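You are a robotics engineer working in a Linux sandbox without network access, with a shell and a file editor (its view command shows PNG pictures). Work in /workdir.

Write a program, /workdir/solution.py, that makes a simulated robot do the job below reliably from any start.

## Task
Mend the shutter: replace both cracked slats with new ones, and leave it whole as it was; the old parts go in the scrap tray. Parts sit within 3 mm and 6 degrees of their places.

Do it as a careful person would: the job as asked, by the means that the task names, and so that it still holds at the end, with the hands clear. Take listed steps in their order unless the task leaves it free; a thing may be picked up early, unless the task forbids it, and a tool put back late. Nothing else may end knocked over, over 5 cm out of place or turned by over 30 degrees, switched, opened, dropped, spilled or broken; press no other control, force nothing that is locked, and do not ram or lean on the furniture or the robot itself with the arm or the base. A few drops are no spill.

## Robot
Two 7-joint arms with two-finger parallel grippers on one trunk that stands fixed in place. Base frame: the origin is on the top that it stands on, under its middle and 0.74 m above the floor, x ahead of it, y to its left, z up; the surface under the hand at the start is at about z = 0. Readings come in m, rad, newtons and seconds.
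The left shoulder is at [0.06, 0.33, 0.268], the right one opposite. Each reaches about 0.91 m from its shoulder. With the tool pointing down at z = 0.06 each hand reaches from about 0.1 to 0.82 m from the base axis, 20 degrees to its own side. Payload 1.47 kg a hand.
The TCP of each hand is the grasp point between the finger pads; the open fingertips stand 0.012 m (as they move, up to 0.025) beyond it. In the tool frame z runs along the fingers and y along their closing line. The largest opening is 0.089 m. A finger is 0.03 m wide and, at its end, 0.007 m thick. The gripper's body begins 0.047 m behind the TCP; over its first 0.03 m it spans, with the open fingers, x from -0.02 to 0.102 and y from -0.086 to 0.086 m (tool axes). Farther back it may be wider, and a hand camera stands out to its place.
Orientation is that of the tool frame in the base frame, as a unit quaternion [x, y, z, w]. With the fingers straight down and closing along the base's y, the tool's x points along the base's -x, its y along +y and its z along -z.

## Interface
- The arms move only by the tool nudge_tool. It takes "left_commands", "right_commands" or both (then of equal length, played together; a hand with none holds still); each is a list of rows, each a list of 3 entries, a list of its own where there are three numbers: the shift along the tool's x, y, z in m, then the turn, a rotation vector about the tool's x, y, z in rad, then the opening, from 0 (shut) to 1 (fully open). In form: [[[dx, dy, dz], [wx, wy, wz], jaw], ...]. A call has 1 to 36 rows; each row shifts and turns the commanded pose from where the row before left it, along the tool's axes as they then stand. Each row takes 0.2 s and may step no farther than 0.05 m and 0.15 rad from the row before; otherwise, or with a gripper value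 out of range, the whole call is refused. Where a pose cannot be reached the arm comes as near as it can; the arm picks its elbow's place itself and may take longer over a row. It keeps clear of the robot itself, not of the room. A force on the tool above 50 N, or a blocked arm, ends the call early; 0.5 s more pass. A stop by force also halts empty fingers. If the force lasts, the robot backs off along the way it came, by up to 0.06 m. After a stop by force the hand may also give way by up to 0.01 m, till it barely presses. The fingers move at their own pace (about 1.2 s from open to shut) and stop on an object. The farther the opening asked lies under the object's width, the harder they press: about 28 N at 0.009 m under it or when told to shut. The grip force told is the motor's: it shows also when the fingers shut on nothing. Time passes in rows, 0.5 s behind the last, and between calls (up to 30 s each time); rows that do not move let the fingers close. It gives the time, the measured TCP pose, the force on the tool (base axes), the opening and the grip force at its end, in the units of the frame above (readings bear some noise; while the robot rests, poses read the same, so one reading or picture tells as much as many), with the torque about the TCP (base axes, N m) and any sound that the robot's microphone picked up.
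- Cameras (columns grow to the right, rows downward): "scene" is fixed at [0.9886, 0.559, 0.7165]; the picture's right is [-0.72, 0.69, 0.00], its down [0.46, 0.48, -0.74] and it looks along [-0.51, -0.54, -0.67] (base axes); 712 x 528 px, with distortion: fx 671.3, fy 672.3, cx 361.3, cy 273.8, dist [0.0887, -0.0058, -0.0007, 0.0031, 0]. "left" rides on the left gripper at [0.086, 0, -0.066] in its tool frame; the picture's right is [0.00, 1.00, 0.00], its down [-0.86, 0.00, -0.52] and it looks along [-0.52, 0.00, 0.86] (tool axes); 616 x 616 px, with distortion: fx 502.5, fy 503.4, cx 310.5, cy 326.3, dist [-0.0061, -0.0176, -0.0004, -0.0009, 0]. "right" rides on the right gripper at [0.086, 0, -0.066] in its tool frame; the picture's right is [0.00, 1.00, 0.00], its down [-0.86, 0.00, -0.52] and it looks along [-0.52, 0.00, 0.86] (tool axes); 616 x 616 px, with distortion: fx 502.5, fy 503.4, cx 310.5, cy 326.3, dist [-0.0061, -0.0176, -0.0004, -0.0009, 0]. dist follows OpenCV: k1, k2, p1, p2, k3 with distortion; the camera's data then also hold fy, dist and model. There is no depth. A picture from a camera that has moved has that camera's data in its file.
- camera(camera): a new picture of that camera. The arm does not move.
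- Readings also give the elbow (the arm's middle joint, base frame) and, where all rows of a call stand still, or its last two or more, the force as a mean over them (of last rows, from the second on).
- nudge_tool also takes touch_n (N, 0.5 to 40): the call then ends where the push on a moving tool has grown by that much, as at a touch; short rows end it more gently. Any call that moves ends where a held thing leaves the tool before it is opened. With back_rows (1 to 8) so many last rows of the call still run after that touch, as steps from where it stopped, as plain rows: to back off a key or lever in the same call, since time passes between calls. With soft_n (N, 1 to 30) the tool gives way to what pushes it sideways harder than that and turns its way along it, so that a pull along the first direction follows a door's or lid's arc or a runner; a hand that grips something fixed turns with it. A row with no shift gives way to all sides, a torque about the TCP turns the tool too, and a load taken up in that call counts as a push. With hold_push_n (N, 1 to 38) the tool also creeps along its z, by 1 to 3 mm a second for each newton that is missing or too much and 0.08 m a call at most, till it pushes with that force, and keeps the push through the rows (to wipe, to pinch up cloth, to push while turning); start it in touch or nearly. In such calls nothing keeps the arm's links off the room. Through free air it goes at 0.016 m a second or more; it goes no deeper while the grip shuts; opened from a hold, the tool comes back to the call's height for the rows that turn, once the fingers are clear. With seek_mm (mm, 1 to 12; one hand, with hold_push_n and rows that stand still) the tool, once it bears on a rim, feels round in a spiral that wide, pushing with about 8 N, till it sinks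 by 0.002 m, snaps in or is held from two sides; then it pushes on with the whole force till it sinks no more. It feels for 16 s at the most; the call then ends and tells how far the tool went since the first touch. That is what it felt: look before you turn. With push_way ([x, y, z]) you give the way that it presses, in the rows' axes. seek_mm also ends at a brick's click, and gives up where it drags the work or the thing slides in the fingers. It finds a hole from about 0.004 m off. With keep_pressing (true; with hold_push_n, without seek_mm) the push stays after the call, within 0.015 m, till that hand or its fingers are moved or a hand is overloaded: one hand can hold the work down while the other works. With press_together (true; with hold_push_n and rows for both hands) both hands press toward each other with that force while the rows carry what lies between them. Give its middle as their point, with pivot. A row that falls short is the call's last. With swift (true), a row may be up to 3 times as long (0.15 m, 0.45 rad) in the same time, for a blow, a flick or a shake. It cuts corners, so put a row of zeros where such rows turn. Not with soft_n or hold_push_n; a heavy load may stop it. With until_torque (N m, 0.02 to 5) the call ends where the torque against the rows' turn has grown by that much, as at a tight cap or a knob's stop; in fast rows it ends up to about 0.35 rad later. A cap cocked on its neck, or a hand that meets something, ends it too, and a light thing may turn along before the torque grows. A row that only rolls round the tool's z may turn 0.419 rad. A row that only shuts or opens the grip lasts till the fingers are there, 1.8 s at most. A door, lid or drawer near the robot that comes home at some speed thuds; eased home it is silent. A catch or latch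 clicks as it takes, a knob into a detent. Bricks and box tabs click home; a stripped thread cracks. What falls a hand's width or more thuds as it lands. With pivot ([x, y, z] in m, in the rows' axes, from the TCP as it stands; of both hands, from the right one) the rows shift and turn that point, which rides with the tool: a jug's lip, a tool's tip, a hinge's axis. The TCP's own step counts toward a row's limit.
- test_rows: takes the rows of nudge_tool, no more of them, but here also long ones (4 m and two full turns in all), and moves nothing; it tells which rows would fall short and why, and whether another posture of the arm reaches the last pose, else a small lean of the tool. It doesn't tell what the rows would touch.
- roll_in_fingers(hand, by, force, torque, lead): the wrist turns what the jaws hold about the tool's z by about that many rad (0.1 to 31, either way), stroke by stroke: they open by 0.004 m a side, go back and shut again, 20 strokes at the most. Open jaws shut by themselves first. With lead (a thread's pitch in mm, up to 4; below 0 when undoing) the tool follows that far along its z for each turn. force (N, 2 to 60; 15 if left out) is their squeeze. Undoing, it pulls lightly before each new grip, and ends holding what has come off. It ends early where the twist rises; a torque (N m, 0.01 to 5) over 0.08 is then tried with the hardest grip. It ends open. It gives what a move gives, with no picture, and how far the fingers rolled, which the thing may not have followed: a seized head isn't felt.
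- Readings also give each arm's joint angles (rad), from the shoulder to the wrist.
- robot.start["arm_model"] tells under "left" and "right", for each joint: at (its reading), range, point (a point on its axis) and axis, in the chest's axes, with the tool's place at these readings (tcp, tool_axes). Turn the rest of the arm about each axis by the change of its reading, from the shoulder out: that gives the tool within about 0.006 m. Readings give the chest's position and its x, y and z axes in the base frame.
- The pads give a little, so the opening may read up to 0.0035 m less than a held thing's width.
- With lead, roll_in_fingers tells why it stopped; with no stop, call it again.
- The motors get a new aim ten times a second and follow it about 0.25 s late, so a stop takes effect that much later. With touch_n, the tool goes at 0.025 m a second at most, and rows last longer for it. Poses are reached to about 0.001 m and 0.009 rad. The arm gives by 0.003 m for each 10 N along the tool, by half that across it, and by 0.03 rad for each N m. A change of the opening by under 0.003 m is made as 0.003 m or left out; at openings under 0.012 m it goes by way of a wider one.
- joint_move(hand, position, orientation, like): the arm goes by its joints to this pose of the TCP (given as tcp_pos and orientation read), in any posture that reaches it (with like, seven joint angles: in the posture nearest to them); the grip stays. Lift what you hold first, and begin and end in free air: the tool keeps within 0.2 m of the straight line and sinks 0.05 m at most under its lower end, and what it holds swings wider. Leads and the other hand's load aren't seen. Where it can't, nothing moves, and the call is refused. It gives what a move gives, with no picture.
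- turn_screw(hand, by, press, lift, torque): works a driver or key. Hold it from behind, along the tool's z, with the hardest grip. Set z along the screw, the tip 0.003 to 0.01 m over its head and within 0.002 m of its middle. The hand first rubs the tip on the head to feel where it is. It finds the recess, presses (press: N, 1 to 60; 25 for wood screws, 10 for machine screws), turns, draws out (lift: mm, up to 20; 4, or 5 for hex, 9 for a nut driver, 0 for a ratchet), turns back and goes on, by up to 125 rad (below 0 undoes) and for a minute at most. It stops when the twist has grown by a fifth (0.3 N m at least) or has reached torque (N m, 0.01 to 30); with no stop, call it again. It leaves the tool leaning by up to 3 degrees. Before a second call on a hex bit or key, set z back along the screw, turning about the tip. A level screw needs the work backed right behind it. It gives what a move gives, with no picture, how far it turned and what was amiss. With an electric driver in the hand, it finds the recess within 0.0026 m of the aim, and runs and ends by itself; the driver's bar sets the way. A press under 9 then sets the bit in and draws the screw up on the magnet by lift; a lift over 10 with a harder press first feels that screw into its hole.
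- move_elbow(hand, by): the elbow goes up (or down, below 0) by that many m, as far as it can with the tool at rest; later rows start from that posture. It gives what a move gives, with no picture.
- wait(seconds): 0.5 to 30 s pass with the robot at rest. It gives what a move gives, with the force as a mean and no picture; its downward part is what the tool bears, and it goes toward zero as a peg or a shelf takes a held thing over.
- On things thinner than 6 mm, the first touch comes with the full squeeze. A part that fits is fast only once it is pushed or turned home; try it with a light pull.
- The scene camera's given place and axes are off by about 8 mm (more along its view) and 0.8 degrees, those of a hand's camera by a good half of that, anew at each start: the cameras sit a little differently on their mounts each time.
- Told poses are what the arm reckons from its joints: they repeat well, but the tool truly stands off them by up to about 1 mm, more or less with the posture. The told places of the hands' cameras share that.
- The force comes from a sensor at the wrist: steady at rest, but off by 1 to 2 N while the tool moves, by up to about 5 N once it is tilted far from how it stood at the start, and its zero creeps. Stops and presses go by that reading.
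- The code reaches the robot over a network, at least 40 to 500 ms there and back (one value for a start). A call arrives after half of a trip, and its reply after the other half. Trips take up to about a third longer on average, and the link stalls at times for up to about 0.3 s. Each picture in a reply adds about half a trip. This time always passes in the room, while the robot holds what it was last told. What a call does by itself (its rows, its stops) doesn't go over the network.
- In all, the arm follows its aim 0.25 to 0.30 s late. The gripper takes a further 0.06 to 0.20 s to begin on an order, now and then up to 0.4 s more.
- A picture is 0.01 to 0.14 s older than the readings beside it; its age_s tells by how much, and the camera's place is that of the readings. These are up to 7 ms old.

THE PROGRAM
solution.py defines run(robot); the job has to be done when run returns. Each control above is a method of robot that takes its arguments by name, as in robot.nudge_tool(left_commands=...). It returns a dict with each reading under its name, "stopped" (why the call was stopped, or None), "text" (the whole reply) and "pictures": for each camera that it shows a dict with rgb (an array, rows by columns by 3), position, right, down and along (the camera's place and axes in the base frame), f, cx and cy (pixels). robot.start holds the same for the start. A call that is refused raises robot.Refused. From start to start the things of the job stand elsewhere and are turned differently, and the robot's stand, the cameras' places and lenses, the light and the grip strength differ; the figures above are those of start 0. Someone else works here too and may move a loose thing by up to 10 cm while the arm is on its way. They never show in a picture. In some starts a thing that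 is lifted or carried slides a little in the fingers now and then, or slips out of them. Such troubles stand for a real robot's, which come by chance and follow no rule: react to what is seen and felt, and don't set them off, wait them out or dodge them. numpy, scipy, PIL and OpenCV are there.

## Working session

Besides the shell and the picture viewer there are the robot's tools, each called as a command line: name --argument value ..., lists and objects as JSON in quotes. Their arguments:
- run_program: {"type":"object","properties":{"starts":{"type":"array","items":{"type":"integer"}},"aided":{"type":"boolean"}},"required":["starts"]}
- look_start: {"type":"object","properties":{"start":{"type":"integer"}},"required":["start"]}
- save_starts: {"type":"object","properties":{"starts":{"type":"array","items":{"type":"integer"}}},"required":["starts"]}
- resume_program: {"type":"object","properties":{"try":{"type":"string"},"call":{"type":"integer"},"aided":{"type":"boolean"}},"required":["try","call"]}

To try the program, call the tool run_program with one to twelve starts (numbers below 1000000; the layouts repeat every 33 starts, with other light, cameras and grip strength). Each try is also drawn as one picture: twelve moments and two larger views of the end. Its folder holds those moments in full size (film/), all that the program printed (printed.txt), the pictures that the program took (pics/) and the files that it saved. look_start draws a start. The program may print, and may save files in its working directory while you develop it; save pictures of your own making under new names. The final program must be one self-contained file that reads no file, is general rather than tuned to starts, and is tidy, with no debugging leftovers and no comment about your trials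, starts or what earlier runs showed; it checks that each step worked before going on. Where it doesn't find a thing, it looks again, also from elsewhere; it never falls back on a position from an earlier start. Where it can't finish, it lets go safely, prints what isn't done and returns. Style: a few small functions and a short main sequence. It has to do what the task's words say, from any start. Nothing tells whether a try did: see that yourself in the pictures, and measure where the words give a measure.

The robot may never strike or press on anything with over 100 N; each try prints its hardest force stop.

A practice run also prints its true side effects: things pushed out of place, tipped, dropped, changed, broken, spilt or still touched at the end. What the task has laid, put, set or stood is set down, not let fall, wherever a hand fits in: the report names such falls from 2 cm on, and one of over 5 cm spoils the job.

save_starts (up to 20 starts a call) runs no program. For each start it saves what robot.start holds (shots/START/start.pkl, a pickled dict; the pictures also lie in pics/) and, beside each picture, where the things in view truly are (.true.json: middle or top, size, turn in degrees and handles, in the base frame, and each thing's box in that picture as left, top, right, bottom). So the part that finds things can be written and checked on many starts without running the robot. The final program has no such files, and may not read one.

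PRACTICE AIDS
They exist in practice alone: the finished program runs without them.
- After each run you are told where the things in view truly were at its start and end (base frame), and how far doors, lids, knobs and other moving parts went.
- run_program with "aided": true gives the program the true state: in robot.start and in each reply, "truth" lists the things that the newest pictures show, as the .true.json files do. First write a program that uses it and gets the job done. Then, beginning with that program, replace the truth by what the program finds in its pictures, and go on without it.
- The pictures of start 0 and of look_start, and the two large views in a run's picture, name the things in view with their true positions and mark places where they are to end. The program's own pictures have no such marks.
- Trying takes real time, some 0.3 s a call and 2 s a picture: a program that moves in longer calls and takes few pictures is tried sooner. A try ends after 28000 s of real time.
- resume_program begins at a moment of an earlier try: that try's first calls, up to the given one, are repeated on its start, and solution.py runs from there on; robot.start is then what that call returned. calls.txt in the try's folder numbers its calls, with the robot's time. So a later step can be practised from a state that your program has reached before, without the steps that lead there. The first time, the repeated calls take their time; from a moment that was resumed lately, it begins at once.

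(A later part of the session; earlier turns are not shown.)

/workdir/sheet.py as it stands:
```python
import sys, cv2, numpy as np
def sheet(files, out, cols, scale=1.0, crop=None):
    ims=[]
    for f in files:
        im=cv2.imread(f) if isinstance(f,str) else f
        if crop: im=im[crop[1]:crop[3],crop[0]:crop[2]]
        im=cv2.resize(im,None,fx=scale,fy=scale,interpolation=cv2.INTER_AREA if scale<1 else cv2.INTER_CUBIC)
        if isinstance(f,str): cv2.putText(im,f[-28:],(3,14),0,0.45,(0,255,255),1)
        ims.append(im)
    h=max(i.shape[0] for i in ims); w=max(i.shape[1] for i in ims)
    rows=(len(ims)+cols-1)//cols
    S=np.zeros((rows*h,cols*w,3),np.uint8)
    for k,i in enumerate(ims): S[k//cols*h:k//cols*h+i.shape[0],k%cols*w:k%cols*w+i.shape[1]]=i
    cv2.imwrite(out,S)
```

run_program --starts '[0]' --aided true

```text
start 0: the program ran to its end; ended at 204 s after 155 calls; force stops 0; side effects: none; picture: runs/005_start0/film.png
truly, at the start (base frame, m): shutter slat middle [0.485, -0.04, 0.03], turned 90.0 degrees; shutter slat middle [0.485, 0.0, 0.03], turned 90.0 degrees; shutter slat middle [0.495, 0.33, 0.032], turned -174.0 degrees; shutter slat middle [0.495, 0.39, 0.032], turned -174.0 degrees; shutter slat middle [0.485, 0.12, 0.03], turned 90.0 degrees; shutter slat middle [0.485, 0.16, 0.03], turned 90.0 degrees; cover strip middle [0.574, 0.06, 0.053], turned 90.0 degrees; cover strip middle [0.396, 0.06, 0.053], turned 90.0 degrees; cracked slat middle [0.485, 0.04, 0.03], turned 90.0 degrees; cracked slat middle [0.485, 0.08, 0.03], turned 90.0 degrees; scrap tray top [0.495, -0.25, 0.014], turned 90.0 degrees; scrap tray middle [0.495, -0.25, 0.023], turned 90.0 degrees; shutter frame middle [0.483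, 0.06, 0.033], turned 90.0 degrees; shutter leaflet middle [0.189, 0.032, 0.133], turned 87.0 degrees; shutter work board middle [0.505, 0.06, 0.014], turned 90.0 degrees
truly, at the end (base frame, m): shutter slat middle [0.485, -0.04, 0.029], turned 90.0 degrees; shutter slat middle [0.485, 0.0, 0.029], turned 90.0 degrees; shutter slat middle [0.485, 0.04, 0.03], turned 90.0 degrees; shutter slat middle [0.485, 0.08, 0.03], turned 90.0 degrees; shutter slat middle [0.485, 0.12, 0.029], turned 90.0 degrees; shutter slat middle [0.485, 0.16, 0.029], turned 90.0 degrees; cover strip middle [0.503, -0.148, 0.017], turned 0.0 degrees; cover strip middle [0.396, 0.057, 0.062], turned 90.0 degrees; cracked slat middle [0.494, -0.231, 0.018], turned 91.0 degrees; cracked slat middle [0.493, -0.182, 0.018], turned 91.0 degrees; scrap tray top [0.495, -0.221, 0.014], turned 91.0 degrees; shutter frame middle [0.482, 0.06, 0.033], turned 90.0 degrees; shutter work board middle [0.505, 0.06, 0.014], turned 90.0 degrees; shutter leaflet middle [0.189, 0.032, 0.133], turned 87.0 degrees; scrap tray middle [0.495, -0.221, 0.023], turned 91.0 degrees
q=[-0.02  0.01  0.  ] o=0.0241   
grip     l t=176 p=[0.3965 0.099  0.084 ] e=[ 0.5 -1.   0.2] a=[ 0.2  0.5 -0.2] f=[0.1 0.3 0.2] tq=[-0.04  0.02  0.  ] o=0.04   
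up       l t=177 p=[0.3973 0.0999 0.1543] e=[ 1.3 -0.1  0.5] a=[ 0.   0.3 -0.2] f=[0.6 0.1 0.1] tq=[-0.03  0.1   0.  ] o=0.04   
over     l t=180 p=[ 0.546  -0.1511  0.1392] e=[ 1.  -1.1 -0.8] a=[ 0.3  0.3 -0.5] f=[0.2 0.5 0.5] tq=[-0.09  0.02  0.  ] o=0.036   
down     l t=182 p=[ 0.548  -0.1556  0.0514] e=[ 3.  -5.6 13.9] a=[-1.1 -0.3 -0.5] f=[-1.  -0.3 16.4] tq=[-0.5   0.05 -0.04] o=0.0367   
grip     l t=184 p=[ 0.5482 -0.1574  0.0518] e=[ 3.2 -7.4 14.3] a=[-1.1 -0.5  0. ] f=[ 1.1 -3.3 15.9] tq=[-0.24  0.06  0.02] o=0.0   
lift     l t=185 p=[ 0.5455 -0.1508  0.0963] e=[ 0.5 -0.8 -1.2] a=[0.2 0.3 0.1] f=[0.2 0.8 0.5] tq=[-0.12  0.03 -0.01] o=0.0   
carry    l t=188 p=[0.5509 0.0996 0.0952] e=[ 0.9 -0.4  0.2] a=[0.2 0.2 0. ] f=[0.6 0.8 0.1] tq=[-0.14  0.05  0.  ] o=0.0   
over     l t=190 p=[0.5738 0.0981 0.0853] e=[-0.2 -1.9 -0.7] a=[ 0.3  0.3 -0.2] f=[0.5 0.1 0.3] tq=[-0.03  0.07  0.  ] o=0.0   
touch    l t=192 p=[0.5752 0.0989 0.0707] e=[ 1.2 -1.1  0.7] a=[ 0.2  0.2 -0.2] f=[0.2 0.2 2. ] tq=[-0.08  0.04  0.  ] o=0.0   
press    l t=193 p=[0.5752 0.099  0.0706] e=[ 1.2 -1.   2.6] a=[ 0.2  0.2 -0.2] f=[-2.2  1.3  6.4] tq=[-0.12  0.1  -0.02] o=0.0   
press    l t=194 p=[0.5752 0.099  0.0706] e=[ 1.2 -1.   4.6] a=[ 0.2  0.2 -0.2] f=[-4.3  1.9 10.3] tq=[-0.09  0.15 -0.01] o=0.0   
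press    l t=195 p=[0.5752 0.099  0.0706] e=[ 1.2 -1.   6.6] a=[ 0.1  0.1 -0.2] f=[-4.7  1.6 13.1] tq=[-0.05  0.15 -0.01] o=0.0   
press    l t=196 p=[0.5752 0.099  0.0706] e=[ 1.2 -1.   8.6] a=[-0.1  0.1 -0.1] f=[-6.7  2.5 16.7] tq=[-0.05  0.21 -0.01] o=0.0   
press    l t=196 p=[0.5752 0.099  0.0706] e=[ 1.2 -1.  10.6] a=[-0.1  0.1 -0.1] f=[-8.8  3.2 20.5] tq=[-0.02  0.25 -0.02] o=0.0   
relax    l t=197 p=[0.575  0.0991 0.0707] e=[ 1.  -0.9  0.7] a=[ 0.1  0.1 -0.1] f=[ 1.1 -0.7  2.4] tq=[-0.11  0.01  0.01] o=0.0   
pull     l t=198 p=[0.5743 0.0992 0.0706] e=[ 0.3 -0.8 -0.9] a=[0.2 0.2 0. ] f=[-0.2  0.2  1.5] tq=[-0.07  0.01  0.  ] o=0.0   
grip     l t=200 p=[0.5743 0.0993 0.0705] e=[ 0.3 -0.7 -1. ] a=[0.3 0.2 0. ] f=[0.3 0.3 0.3] tq=[-0.05  0.05  0.  ] o=0.04   
up       l t=201 p=[0.5751 0.0985 0.1414] e=[ 1.1 -1.5 -0.1] a=[ 0.3  0.2 -0.2] f=[0.2 0.3 0. ] tq=[-0.06  0.03 -0.01] o=0.04   
end      l t=204 p=[0.4875 0.0877 0.2595] e=[ 2.5 -2.3 -0.5] a=[0.3 0.3 0. ] f=[0.2 0.2 0.2] tq=[-0.03  0.02  0.  ] o=0.04
```

```bash
cd /workdir; cut -c1-200 runs/005_start0/printed.txt | sed 's/p=\[[^]]*\] //; s/  */ /g' | head -86
```

```text
park r t=2 e=[-0.4 0.3 -0.1] a=[ 0.3 -0. 0.3] f=[ 0.1 -0.2 0. ] tq=[0.03 0.01 0. ] o=0.0 
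v0 l t=5 e=[-0.2 -0.1 0.4] a=[-0. -0.2 0.2] f=[0.2 0.6 0.3] tq=[-0.08 0.02 0.01] o=0.0889 
v1 l t=8 e=[-0.5 -0.1 -0.2] a=[-0.1 0.2 0.2] f=[0.3 0.3 0.4] tq=[-0.04 0.04 0.01] o=0.0889 
v2 l t=11 e=[0.6 0.6 0. ] a=[-0.2 -0.1 0. ] f=[0.7 0.5 0.2] tq=[-0.03 0.1 -0.07] o=0.0889 
v3 l t=13 e=[-0.6 -0.2 0. ] a=[ 0.1 -0.1 0.3] f=[-0.1 0.2 0. ] tq=[-0.02 -0.01 0. ] o=0.0889 
v3 l t=16 e=[-0.2 -0.2 -0.3] a=[-0.1 -0.2 0. ] f=[ 0. -0.1 0.1] tq=[ 0.01 -0.01 0.01] o=0.0889 
over l t=17 e=[0.6 0.5 0.5] a=[ 0.2 0.2 -0.2] f=[-0.1 -0.3 0.5] tq=[ 0.04 -0.02 0. ] o=0.04 
rover r t=20 e=[-1. 0.6 -0.3] a=[-0.2 0.1 0. ] f=[-0.4 -0.4 0.6] tq=[ 0.03 -0.06 -0.04] o=0.0 
rnear r t=21 e=[-1.3 1.1 0. ] a=[0. 0.1 0. ] f=[-0.2 -0.4 0.1] tq=[ 0.04 -0.03 -0.02] o=0.0 
rtouch r t=23 e=[-0.4 0.4 0. ] a=[-0.1 0. -0.1] f=[ 0.1 -0.4 0.6] tq=[0.02 0.01 0.01] o=0.0 stopped in row 4 (right hand): the force on the tool changed by as much 
rpress r t=24 e=[-0.4 0.4 6.9] a=[ 0. -0.1 -0. ] f=[-6.1 -5.1 17.3] tq=[ 0.05 0.15 -0.03] o=0.0 
down l t=26 e=[-0.6 0.8 0.3] a=[ 0.2 0.1 -0.2] f=[-0.1 0.1 0.1] tq=[-0.01 -0.03 0. ] o=0.04 
grip l t=27 e=[-0.1 0.6 0.9] a=[ 0.2 -0. -0.2] f=[ 2.5 -0.1 0.3] tq=[-0.02 -0.04 0.02] o=0.0241 
pull l t=30 e=[-0.6 0.6 0.3] a=[ 0.2 0.1 -0.2] f=[ 0.1 0. -0.5] tq=[0.01 0.01 0. ] o=0.0241 pop 
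rup r t=32 e=[-1. -0.4 -0.6] a=[-0.1 0.1 -0.2] f=[-0.1 -0.4 0.3] tq=[ 0.02 -0.02 -0.02] o=0.0 
raway r t=34 e=[-0.8 0. -0.1] a=[ 0.5 -0.1 0.1] f=[ 0.1 -0.6 0.3] tq=[0.08 0.02 0.01] o=0.0 
carry l t=37 e=[-0.6 0.7 -0.5] a=[ 0.2 0.1 -0.1] f=[ 0. 0.1 -0.2] tq=[-0.02 -0.02 0. ] o=0.0241 
low l t=38 e=[-1.2 0.8 0.8] a=[ 0.2 0.7 -0.1] f=[-0.1 0.1 2.3] tq=[0. 0.41 0. ] o=0.0241 
set l t=40 e=[-1.4 1.6 0. ] a=[0.2 0.7 0.1] f=[ 0.3 -0.1 0.7] tq=[-0.02 -0.13 -0.01] o=0.0241 stopped in row 4 (left hand): the force on the tool changed by as muc
grip l t=41 e=[-1.4 0.9 0.2] a=[ 0.2 -0. 0. ] f=[0.1 0. 0.3] tq=[0.01 0. 0. ] o=0.0338 
up l t=43 e=[-1.2 0.7 -0.5] a=[ 0.2 -0. 0.1] f=[-0.1 0.3 -0.3] tq=[-0.03 -0.02 0. ] o=0.0338 
over l t=46 e=[-0.2 1.5 0.8] a=[0.1 0.2 0. ] f=[0.3 0.1 0.1] tq=[-0.01 0.03 0. ] o=0.04 
rover r t=49 e=[-1.2 1.4 1.4] a=[ 0.4 -0.1 0.2] f=[-0.1 -0.2 0.1] tq=[ 0.02 -0.02 -0.02] o=0.0 
rnear r t=50 e=[-1. 2.1 1.3] a=[0.5 0. 0.4] f=[-0.2 -0.3 0.3] tq=[ 0.03 -0.04 -0.01] o=0.0 
rtouch r t=52 e=[-0.9 1.6 0. ] a=[ 0.5 -0.1 0.2] f=[ 0.1 -0.3 1.2] tq=[-0.01 0. 0. ] o=0.0 stopped in row 5 (right hand): the force on the tool changed by as mu
rpress r t=53 e=[-0.9 1.5 6.9] a=[ 0.6 -0.1 0.3] f=[-6. -4.8 17.7] tq=[ 0.02 0.15 -0.03] o=0.0 
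down l t=54 e=[-0.7 1.2 0.8] a=[ 0.2 0.4 -0.2] f=[ 0.2 -0.2 0.2] tq=[0.02 0.03 0.01] o=0.04 
grip l t=56 e=[-0.1 0.8 1.3] a=[ 0.2 0.4 -0.2] f=[-0.3 0. 0.6] tq=[-0.01 0.05 0.02] o=0.0241 
pull l t=59 e=[-0.2 0.6 0.5] a=[ 0.2 0.3 -0.2] f=[ 0.3 0. -0.4] tq=[0.02 0.03 0. ] o=0.0241 pop 
rup r t=60 e=[-1.4 0.5 -0.2] a=[ 0.4 -0.3 0.1] f=[-0.1 -0.4 0.3] tq=[ 0.02 -0.03 -0.02] o=0.0 
raway r t=63 e=[-0.2 -0.2 -1.6] a=[ 0.6 -0.2 0.1] f=[ 0. -0.7 0.7] tq=[0.07 0. 0. ] o=0.0 
carry l t=66 e=[0.6 0. 0.7] a=[ 0.3 0.2 -0.2] f=[ 0.3 -0.3 -0.2] tq=[0.03 0.03 0. ] o=0.0241 
low l t=67 e=[0.1 1.7 0. ] a=[0.3 0.2 0. ] f=[0.2 0.3 0.3] tq=[-0.05 0. 0. ] o=0.0241 
set l t=69 e=[1.1 0.6 0. ] a=[ 0.3 -0. 0. ] f=[0.1 0.1 1.1] tq=[-0.04 -0.09 -0.01] o=0.0241 stopped in row 5 (left hand): the force on the tool changed by as much as w
grip l t=70 e=[-0.2 0.9 0.1] a=[0. 0.3 0. ] f=[0.5 0. 0.2] tq=[-0.01 0.06 0. ] o=0.0338 
up l t=72 e=[ 0.3 0.4 -0.4] a=[0. 0.3 0. ] f=[0.3 0.3 0. ] tq=[-0.05 0.05 0. ] o=0.0338 
pre l t=74 e=[ 0.5 1.1 -0.4] a=[ 0.1 0.2 -0.2] f=[1.1 0.3 0.4] tq=[-0.02 0.15 -0.1 ] o=0.022 
in1 l t=75 e=[-0.4 0.8 -0.1] a=[ 0.1 0.3 -0.2] f=[1. 0.3 0.3] tq=[-0.01 0.11 -0.08] o=0.022 
in l t=77 e=[-0.1 0.6 -0.5] a=[ 0.1 0.3 -0.2] f=[1.3 0.7 0.8] tq=[-0.02 0.14 -0.1 ] o=0.022 
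grip l t=78 e=[-0.4 0.6 -0.1] a=[ 0.1 0.3 -0.2] f=[ 1. -1.6 0.8] tq=[-0.03 0.13 -0.05] o=0.0072 
out l t=82 e=[-0.3 0.9 -0. ] a=[ 0.1 0.2 -0.2] f=[1. 0.5 0.1] tq=[-0.03 0.11 -0.09] o=0.0068 
carry l t=84 e=[-0.4 -0.1 -1.5] a=[ 0.2 0.2 -0.2] f=[0.7 0.4 0.2] tq=[-0.01 0.08 -0.05] o=0.0068 
low l t=86 e=[-0.6 0.3 -1.5] a=[ 0.1 0.2 -0.2] f=[1.2 0.3 0.4] tq=[ 0.01 0.15 -0.11] o=0.0068 
set l t=87 e=[-0.8 0.5 0. ] a=[ 0.1 0.3 -0.2] f=[1.4 0.4 0.8] tq=[-0.04 0.16 -0.08] o=0.0068 stopped in row 5 (left hand): the force on the tool changed by as muc
grip l t=89 e=[-0.9 0.5 -0.2] a=[ 0.1 0.3 -0.2] f=[1.1 0.6 0.3] tq=[-0.04 0.13 -0.09] o=0.022 
back l t=90 e=[-0.6 0.3 -0.4] a=[ 0.1 0.3 -0.2] f=[1.1 0.5 0.5] tq=[ 0. 0.12 -0.09] o=0.022 
pre l t=93 e=[0.5 0.9 1.7] a=[ 0.1 0.3 -0.2] f=[1.3 0.5 0.3] tq=[-0.02 0.16 -0.11] o=0.022 
in1 l t=94 e=[0.3 0. 0.7] a=[ 0.1 0.3 -0.3] f=[1.2 0.4 0.4] tq=[-0.01 0.13 -0.1 ] o=0.022 
in l t=96 e=[-0.2 -0.2 0.6] a=[ 0.1 0.3 -0.3] f=[1.1 0.6 0.3] tq=[-0.04 0.13 -0.09] o=0.022 
grip l t=98 e=[-0.1 0. 0.6] a=[ 0.1 0.3 -0.3] f=[0.9 1. 0.5] tq=[-0.01 0.12 -0.08] o=0.0068 
out l t=101 e=[0.5 0.4 0.8] a=[ 0.1 0.3 -0.2] f=[1.3 0.2 0.3] tq=[ 0.02 0.15 -0.11] o=0.0068 
carry l t=104 e=[ 0.5 -0.5 -0.5] a=[ 0.1 0.2 -0.2] f=[1.6 0.9 0. ] tq=[-0.08 0.18 -0.12] o=0.0068 
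low l t=105 e=[ 0.2 -0.4 0.2] a=[ 0.1 0.3 -0.3] f=[1.1 0.6 0.1] tq=[-0.03 0.13 -0.09] o=0.0068 
set l t=107 e=[-0.5 -0.7 0. ] a=[ 0.1 0.3 -0.3] f=[1.1 0.4 0.1] tq=[-0.02 0.12 -0.09] o=0.0068 stopped in row 6 (left hand): the force on the tool changed by as mu
grip l t=108 e=[-0.2 -0.8 0.8] a=[ 0.1 0.3 -0.3] f=[ 1.7 -0.2 1.7] tq=[-0.02 0.14 -0.12] o=0.0216 
back l t=110 e=[-0.7 -0.2 -0.3] a=[ 0.2 0.3 -0.2] f=[1. 0.4 0.1] tq=[-0.01 0.13 -0.1 ] o=0.022 
rack l t=114 e=[ 1.9 -1.5 1.5] a=[ 0.1 0.5 -0.1] f=[0.4 0.2 0. ] tq=[-0.03 0.06 0. ] o=0.0299 
pre l t=117 e=[ 0.8 -0.3 0.9] a=[ 0.1 0.5 -0.1] f=[0.5 0.3 0.4] tq=[-0.06 0.07 0.01] o=0.0299 
down l t=118 e=[0.7 0.2 1.1] a=[ 0.1 0.5 -0.1] f=[0.5 0.4 0.5] tq=[-0.06 0.06 0.01] o=0.0299 
grip l t=120 e=[0.4 0.2 0.9] a=[ 0.1 0.5 -0.1] f=[0.4 0.2 0.2] tq=[-0.06 0.06 0.02] o=0.0068 
lift l t=122 e=[1. 1. 2.1] a=[ 0.1 0.5 -0.1] f=[ 0.4 0.2 -0.2] tq=[-0.03 0.06 0. ] o=0.0068 
carry l t=124 e=[0.7 0.1 0.8] a=[ 0.1 0.1 -0.4] f=[ 0.9 0.4 -0.1] tq=[-0.02 0.1 -0.07] o=0.0068 
in1 l t=125 e=[ 0.6 -0.4 0.6] a=[ 0.2 0.4 -0.1] f=[1. 0.6 0.2] tq=[-0.05 0.12 -0.07] o=0.0068 
in l t=129 e=[ 0.4 -0.1 0.1] a=[ 0.2 0.3 -0.1] f=[1.1 0.3 1.1] tq=[-0.04 0.1 -0.12] o=0.0068 stopped in row 12 (left hand): the force on the tool changed by as much
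grip l t=130 e=[ 0.4 -0. 0.1] a=[ 0.2 0.3 -0.1] f=[1.2 0.5 0.5] tq=[-0.02 0.15 -0.1 ] o=0.022 
back l t=132 e=[ 0.1 -0.1 -0.4] a=[ 0.2 0.3 -0.1] f=[1.1 0.3 0.3] tq=[-0.01 0.13 -0.09] o=0.022 
rack l t=135 e=[ 2. -2. 0.1] a=[0. 0.2 0. ] f=[0.3 0.3 0.4] tq=[-0.05 0.05 0. ] o=0.0299 
pre l t=137 e=[ 1.8 -1.6 0.6] a=[ 0.3 0.5 -0.1] f=[0.4 0.1 0.2] tq=[-0.02 0.05 0.01] o=0.0299 
down l t=139 e=[ 1.1 -0.1 1.3] a=[ 0.3 0.5 -0.1] f=[0.7 0.1 0.3] tq=[-0.02 0.1 0.01] o=0.0299 
grip l t=140 e=[ 0.9 -0.3 1.2] a=[ 0.3 0.5 -0.1] f=[0.6 0.1 0.2] tq=[-0.02 0.08 0.01] o=0.0068 
lift l t=142 e=[ 1.8 -0.5 1.5] a=[ 0.3 0.5 -0.1] f=[ 0.2 0.3 -0.1] tq=[-0.05 0.02 -0.01] o=0.0068 
carry l t=145 e=[1. 0.5 0.4] a=[ 0.3 0.1 -0.3] f=[1.3 0.6 0.4] tq=[-0.02 0.16 -0.12] o=0.0068 
in1 l t=147 e=[0.7 0.2 0.5] a=[ 0.4 0. -0.3] f=[1.1 0.2 0.2] tq=[ 0.01 0.13 -0.08] o=0.0068 
in l t=150 e=[ 0.9 0. -0. ] a=[ 0.2 0.2 -0.2] f=[1.6 0. 0.7] tq=[-0.03 0.17 -0.09] o=0.0068 stopped in row 12 (left hand): the force on the tool changed by as much
grip l t=152 e=[ 0.8 0. -0.1] a=[ 0.2 0.2 -0.2] f=[1.1 0.2 0.4] tq=[ 0.01 0.14 -0.09] o=0.022 
back l t=154 e=[ 1.3 -1.7 -0.5] a=[ 0.2 0.3 -0.3] f=[1. 0.5 0.4] tq=[-0.02 0.12 -0.09] o=0.022 
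over l t=156 e=[ 2. -1.1 0.7] a=[0.1 0.3 0.1] f=[ 0.4 0.6 -0.3] tq=[-0.08 0.08 0. ] o=0.036 
down l t=158 e=[ 1.9 -1.6 0.2] a=[0.2 0.5 0.1] f=[0.1 0.2 0.5] tq=[-0.04 0. 0.01] o=0.036 
grip l t=159 e=[ 1.3 -0.8 -0.2] a=[0.2 0.5 0.1] f=[0.2 0.6 1.4] tq=[-0.05 0.2 -0.01] o=0.0241 
lift l t=161 e=[ 1.5 -1.4 -0.2] a=[0.2 0.5 0.1] f=[ 0.1 0.1 -0.5] tq=[-0.01 -0.02 0.01] o=0.0241 
carry l t=164 e=[ 1.6 -1.4 0.7] a=[-0.1 0.4 -0.2] f=[ 0.4 0.4 -0.2] tq=[-0.04 0.06 0.01] o=0.0241 
over l t=166 e=[ 0.4 -0.6 0.2] a=[ 0.3 0.2 -0.2] f=[ 0.4 -0.1 -0.1] tq=[0.03 0.05 0. ] o=0.0241 
touch l t=168 e=[ 0.9 -0.9 0. ] a=[-0.2 0.1 -0.3] f=[0.2 0.1 0.1] tq=[0.02 0.04 0. ] o=0.0241 stopped in row 4 (left hand): the force on the tool changed by as much as 
press l t=169 e=[ 1.2 -1.1 1.9] a=[-0.2 0.5 -0.3] f=[-1.3 1.5 5. ] tq=[-0.32 0.05 -0.09] o=0.0241 
press l t=170 e=[ 1.2 -1.2 3.9] a=[-0.1 0.4 -0.3] f=[-2. 0.8 8.4] tq=[-0.2 0.09 -0.17] o=0.0241 
press l t=171 e=[ 1.2 -1.2 5.8] a=[-0.1 0.4 -0.3] f=[-3.6 2.7 13.9] tq=[0.27 0.12 0.07] o=0.0241 
```

```bash
cd /workdir; cat > truthlog.py <<'E'
import sys,glob,pickle
d=sys.argv[1]; R=[(pickle.load(open(f,'rb')),f.split('/')[-1][:-4]) for f in glob.glob(d+'/*.pkl')]
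R.sort(key=lambda a:a[0]['time_s'])
for r,n in R:
    T=r.get('truth',[])
    print(n,r['time_s'],[(t['name'][:7],t['centre'],t['yaw']) for t in T if 'centre' in t and t['name'] in sys.argv[2:]])
E
python3 truthlog.py runs/005_start0 "scrap tray" | grep tray\\\|scrap | head -8;  python3 truthlog.py runs/005_start0 "cover strip" | tail -12; python3 -c "
from sheet import *
import pickle
g=lambda n:pickle.load(open(f'runs/005_start0/{n}.pkl','rb'))['pictures']['left']['rgb'][:,:,::-1].copy()
sheet([g(n) for n in ['v0','v4','sl1','ot0','np0','nh0','ni0','nj0','nk0','pp-1','pi-1','pj-1']],'v/a.png',4,0.75)
"
```

```text
Traceback (most recent call last):
  File "/workdir/truthlog.py", line 3, in <module>
    R.sort(key=lambda a:a[0]['time_s'])
    ~~~~~~^^^^^^^^^^^^^^^^^^^^^^^^^^^^^
  File "/workdir/truthlog.py", line 3, in <lambda>
    R.sort(key=lambda a:a[0]['time_s'])
                        ~~~~^^^^^^^^^^
KeyError: 'time_s'
Traceback (most recent call last):
  File "/workdir/truthlog.py", line 3, in <module>
    R.sort(key=lambda a:a[0]['time_s'])
    ~~~~~~^^^^^^^^^^^^^^^^^^^^^^^^^^^^^
  File "/workdir/truthlog.py", line 3, in <lambda>
    R.sort(key=lambda a:a[0]['time_s'])
                        ~~~~^^^^^^^^^^
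KeyError: 'time_s'
```

View /workdir/v/a.png

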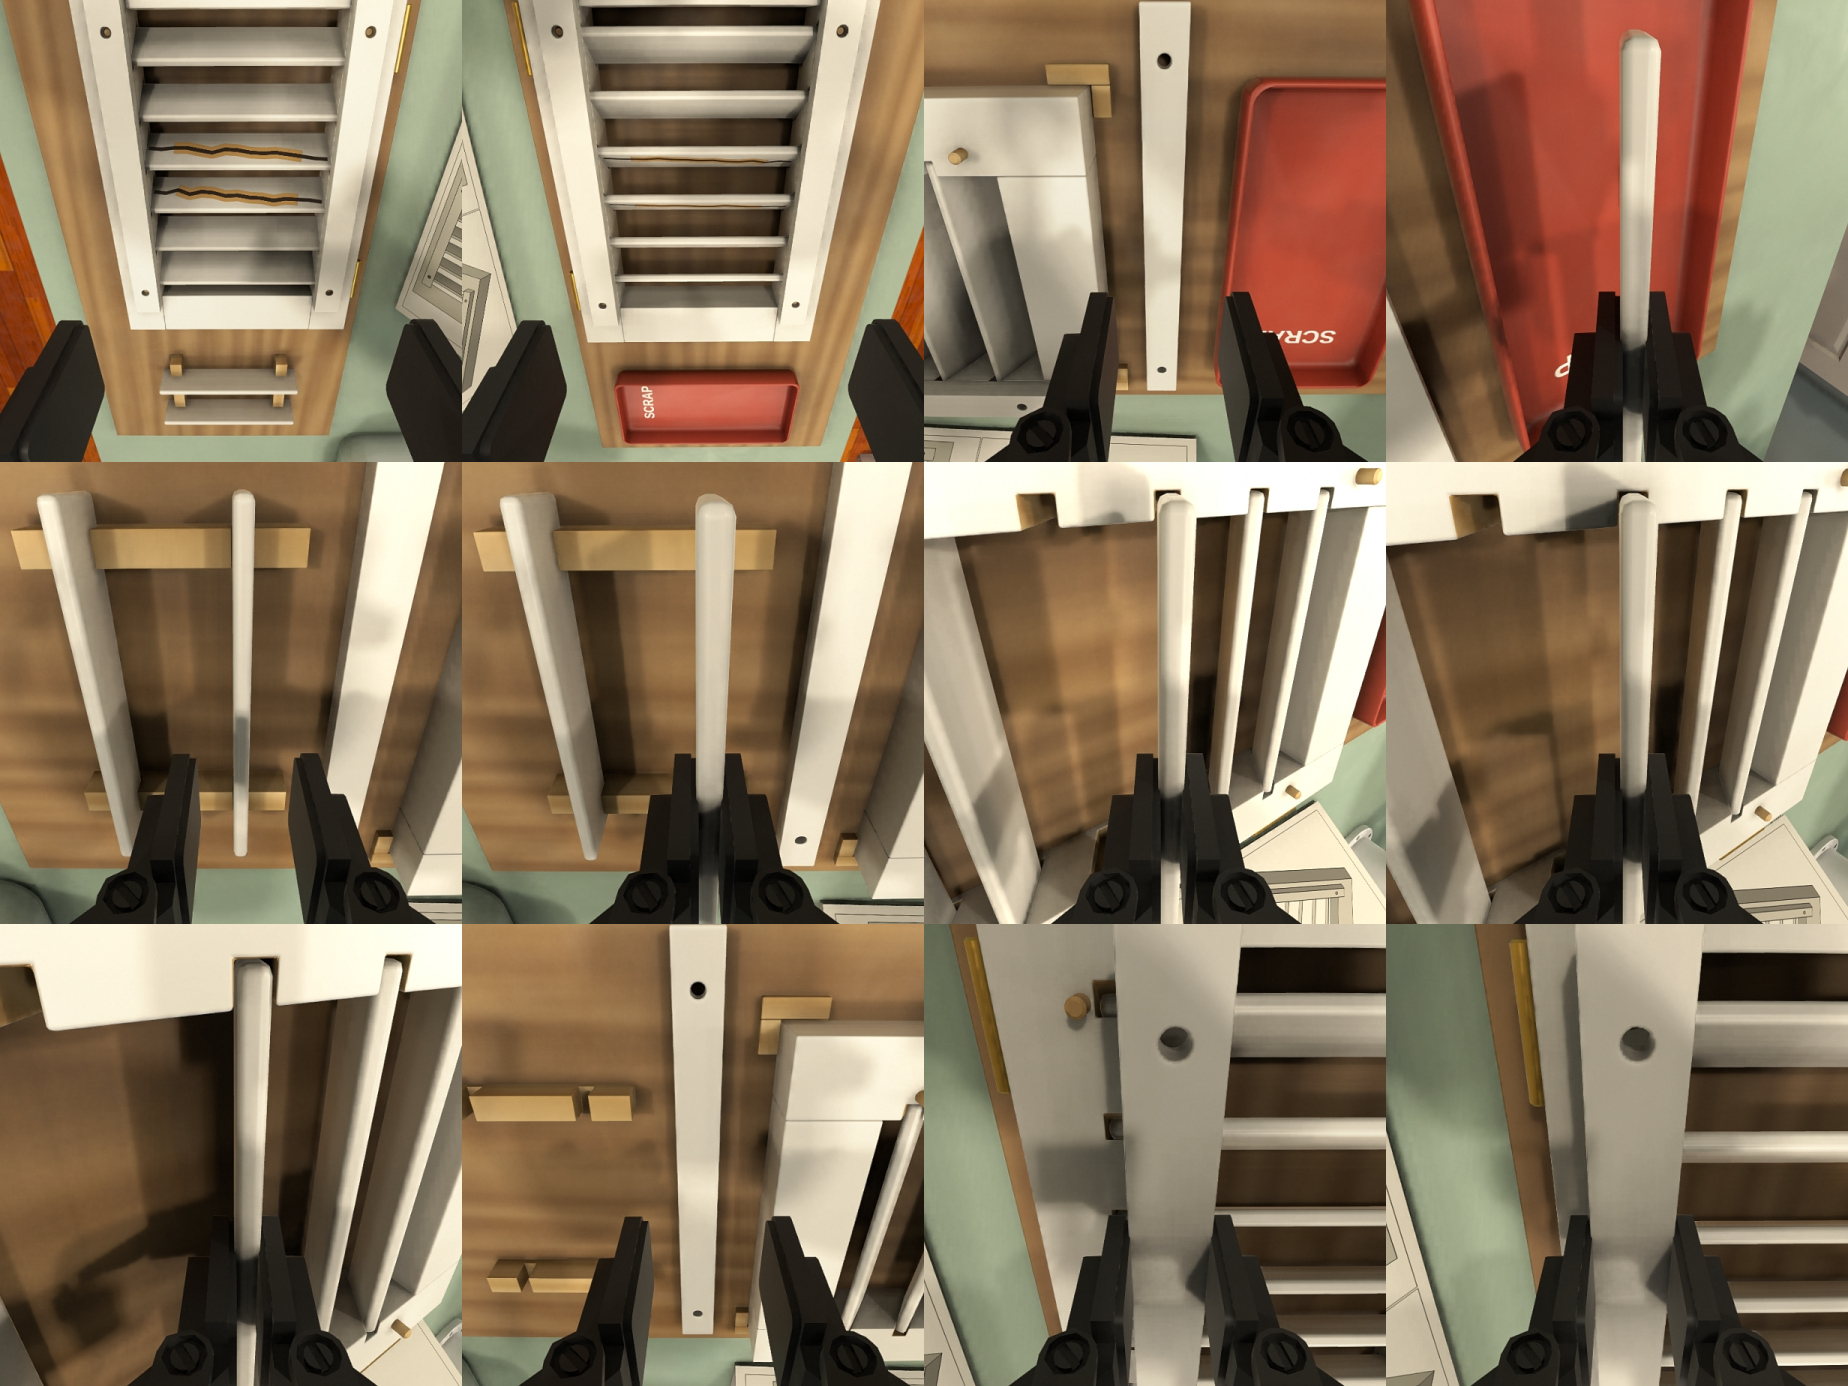

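```bash
cd /workdir; python3 - <<'E'
import pickle
for n in ['v4','sl1','ot0','ob0','op1','ot1','ob1','nr0','pp1','end']:
    r=pickle.load(open(f'runs/005_start0/{n}.pkl','rb'))
    print(n,[(t['name'][:7],t['centre'],t['yaw']) for t in r.get('truth',[]) if 'centre' in t and t['name'] in ('scrap tray','cover strip')])
print(r.keys()); print(r['text']); print({k:v for k,v in r['pictures']['left'].items() if k!='rgb'})
E
head -5 runs/005_start0/calls.txt | cut -c1-300
```

```text
v4 [('cover s', [0.574, 0.06, 0.053], 90.0), ('cover s', [0.396, 0.06, 0.053], 90.0), ('scrap t', [0.495, -0.25, 0.023], 90.0)]
sl1 [('cover s', [0.503, -0.149, 0.017], 0.0), ('cover s', [0.396, 0.06, 0.053], 90.0), ('scrap t', [0.495, -0.25, 0.023], 90.0)]
ot0 [('cover s', [0.503, -0.149, 0.017], 0.0), ('cover s', [0.504, 0.271, 0.017], 0.0), ('scrap t', [0.495, -0.25, 0.023], 90.0)]
ob0 [('cover s', [0.503, -0.149, 0.017], 0.0), ('cover s', [0.504, 0.271, 0.017], 0.0), ('scrap t', [0.495, -0.251, 0.023], 90.0)]
op1 [('cover s', [0.503, -0.149, 0.017], 0.0), ('cover s', [0.504, 0.271, 0.017], 0.0), ('scrap t', [0.495, -0.251, 0.023], 90.0)]
ot1 [('cover s', [0.503, -0.149, 0.017], 0.0), ('cover s', [0.504, 0.271, 0.017], 0.0), ('scrap t', [0.495, -0.251, 0.023], 90.0)]
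ob1 [('cover s', [0.503, -0.149, 0.017], 0.0), ('cover s', [0.504, 0.271, 0.017], 0.0), ('scrap t', [0.494, -0.237, 0.023], 91.0)]
nr0 [('cover s', [0.503, -0.149, 0.017], 0.0), ('cover s', [0.504, 0.271, 0.017], 0.0), ('scrap t', [0.494, -0.237, 0.023], 91.0)]
pp1 [('cover s', [0.503, -0.149, 0.017], 0.0), ('cover s', [0.396, 0.057, 0.062], 90.0), ('scrap t', [0.494, -0.237, 0.023], 91.0)]
end [('cover s', [0.503, -0.148, 0.017], 0.0), ('cover s', [0.396, 0.057, 0.062], 90.0), ('scrap t', [0.495, -0.221, 0.023], 91.0)]
dict_keys(['stopped', 'text', 'taken', 'truth', 'pictures'])
taken
{'position': array([0.4886, 0.1741, 0.3259]), 'right': array([ 1.    , -0.0011, -0.0051]), 'down': array([ 0.0016, -0.8588,  0.5124]), 'along': array([-0.0049, -0.5124, -0.8588]), 'f': 502.5, 'cx': 310.5, 'cy': 326.3, 'fy': 503.4, 'dist': array([-0.0061, -0.0176, -0.0004, -0.0009,  0.    ]), 'model': 'radial', 'age_s': 0.105}
1 2.1 s nudge_tool
2 5.2 s nudge_tool
3 5.3 s camera
4 8.5 s nudge_tool
5 8.7 s camera
```

```bash
cd /workdir; cat > colors.py <<'E'
import pickle, json, numpy as np, cv2
from scipy.spatial.transform import Rotation as Rot
np.set_printoptions(precision=2,suppress=True,linewidth=200)
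def proj(p,P):
    Q=(P-p['position'])@np.column_stack([p['right'],p['down'],p['along']])
    K=np.array([[p['f'],0,p['cx']],[0,p['fy'],p['cy']],[0,0,1]])
    return cv2.projectPoints(Q,np.zeros(3),np.zeros(3),K,np.array(p['dist'],float))[0][:,0]
out={k:[] for k in ('white','board','tray','table')}
for i in range(33):
    T=json.load(open(f'shots/{i}/pics/000_scene.true.json'))['things']; s=pickle.load(open(f'shots/{i}/start.pkl','rb'))
    st=[t for t in T if t['name']=='cover strip']; c=np.mean([t['centre'] for t in st],0); c[2]=0
    B=Rot.from_euler('z',st[0]['yaw']-90,degrees=True).as_matrix()
    for cam,p in s['pictures'].items():
        for k,pts in dict(white=[(0,.15,.046),(0,-.15,.046),(.09,0,.059),(-.09,0,.059)],board=[(0,.21,.01),(.15,0.25,.01),(0,-.21,.01),(.15,-.2,.01)],tray=[(0.02,-.31,.014),(0.05,-.31,.014)],table=[(-.17,.33,0),(-.17,-.3,0)]).items():
            px=proj(p,c+np.array(pts)@B.T)
            for x,y in px:
                if 3<x<p['rgb'].shape[1]-3 and 3<y<(p['rgb'].shape[0]-3 if cam=='scene' else 410):
                    out[k].append(p['rgb'][int(y)-2:int(y)+3,int(x)-2:int(x)+3].reshape(-1,3).mean(0))
for k,v in out.items():
    v=np.array(v); R,G,B=v.T
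    q=[2,10,50,90,98]
    print(k,len(v),'B',np.percentile(B,q),'rb',np.percentile((R-B)/(R+B),q),'rg',np.percentile((R-G)/(R+G),q))
E
python3 colors.py; python3 -c "
from sheet import *
sheet([f'shots/{i}/pics/000_left.png' for i in range(1,33)],'v/a.png',8,0.33)
"
```

```text
white 286 B [ 92.97 154.6  201.58 230.52 252.82] rb [0.   0.04 0.09 0.13 0.23] rg [-0.02 -0.    0.02  0.04  0.09]
board 218 B [ 53.19  61.28  79.   102.7  204.32] rb [0.07 0.31 0.37 0.4  0.42] rg [0.01 0.11 0.15 0.17 0.18]
tray 119 B [37.77 46.47 63.04 83.6  87.43] rb [0.39 0.41 0.51 0.59 0.62] rg [0.29 0.31 0.38 0.44 0.45]
table 106 B [ 73.08 100.2  134.46 159.9  179.84] rb [0.05 0.07 0.1  0.13 0.37] rg [-0.04 -0.03 -0.02  0.    0.15]
```

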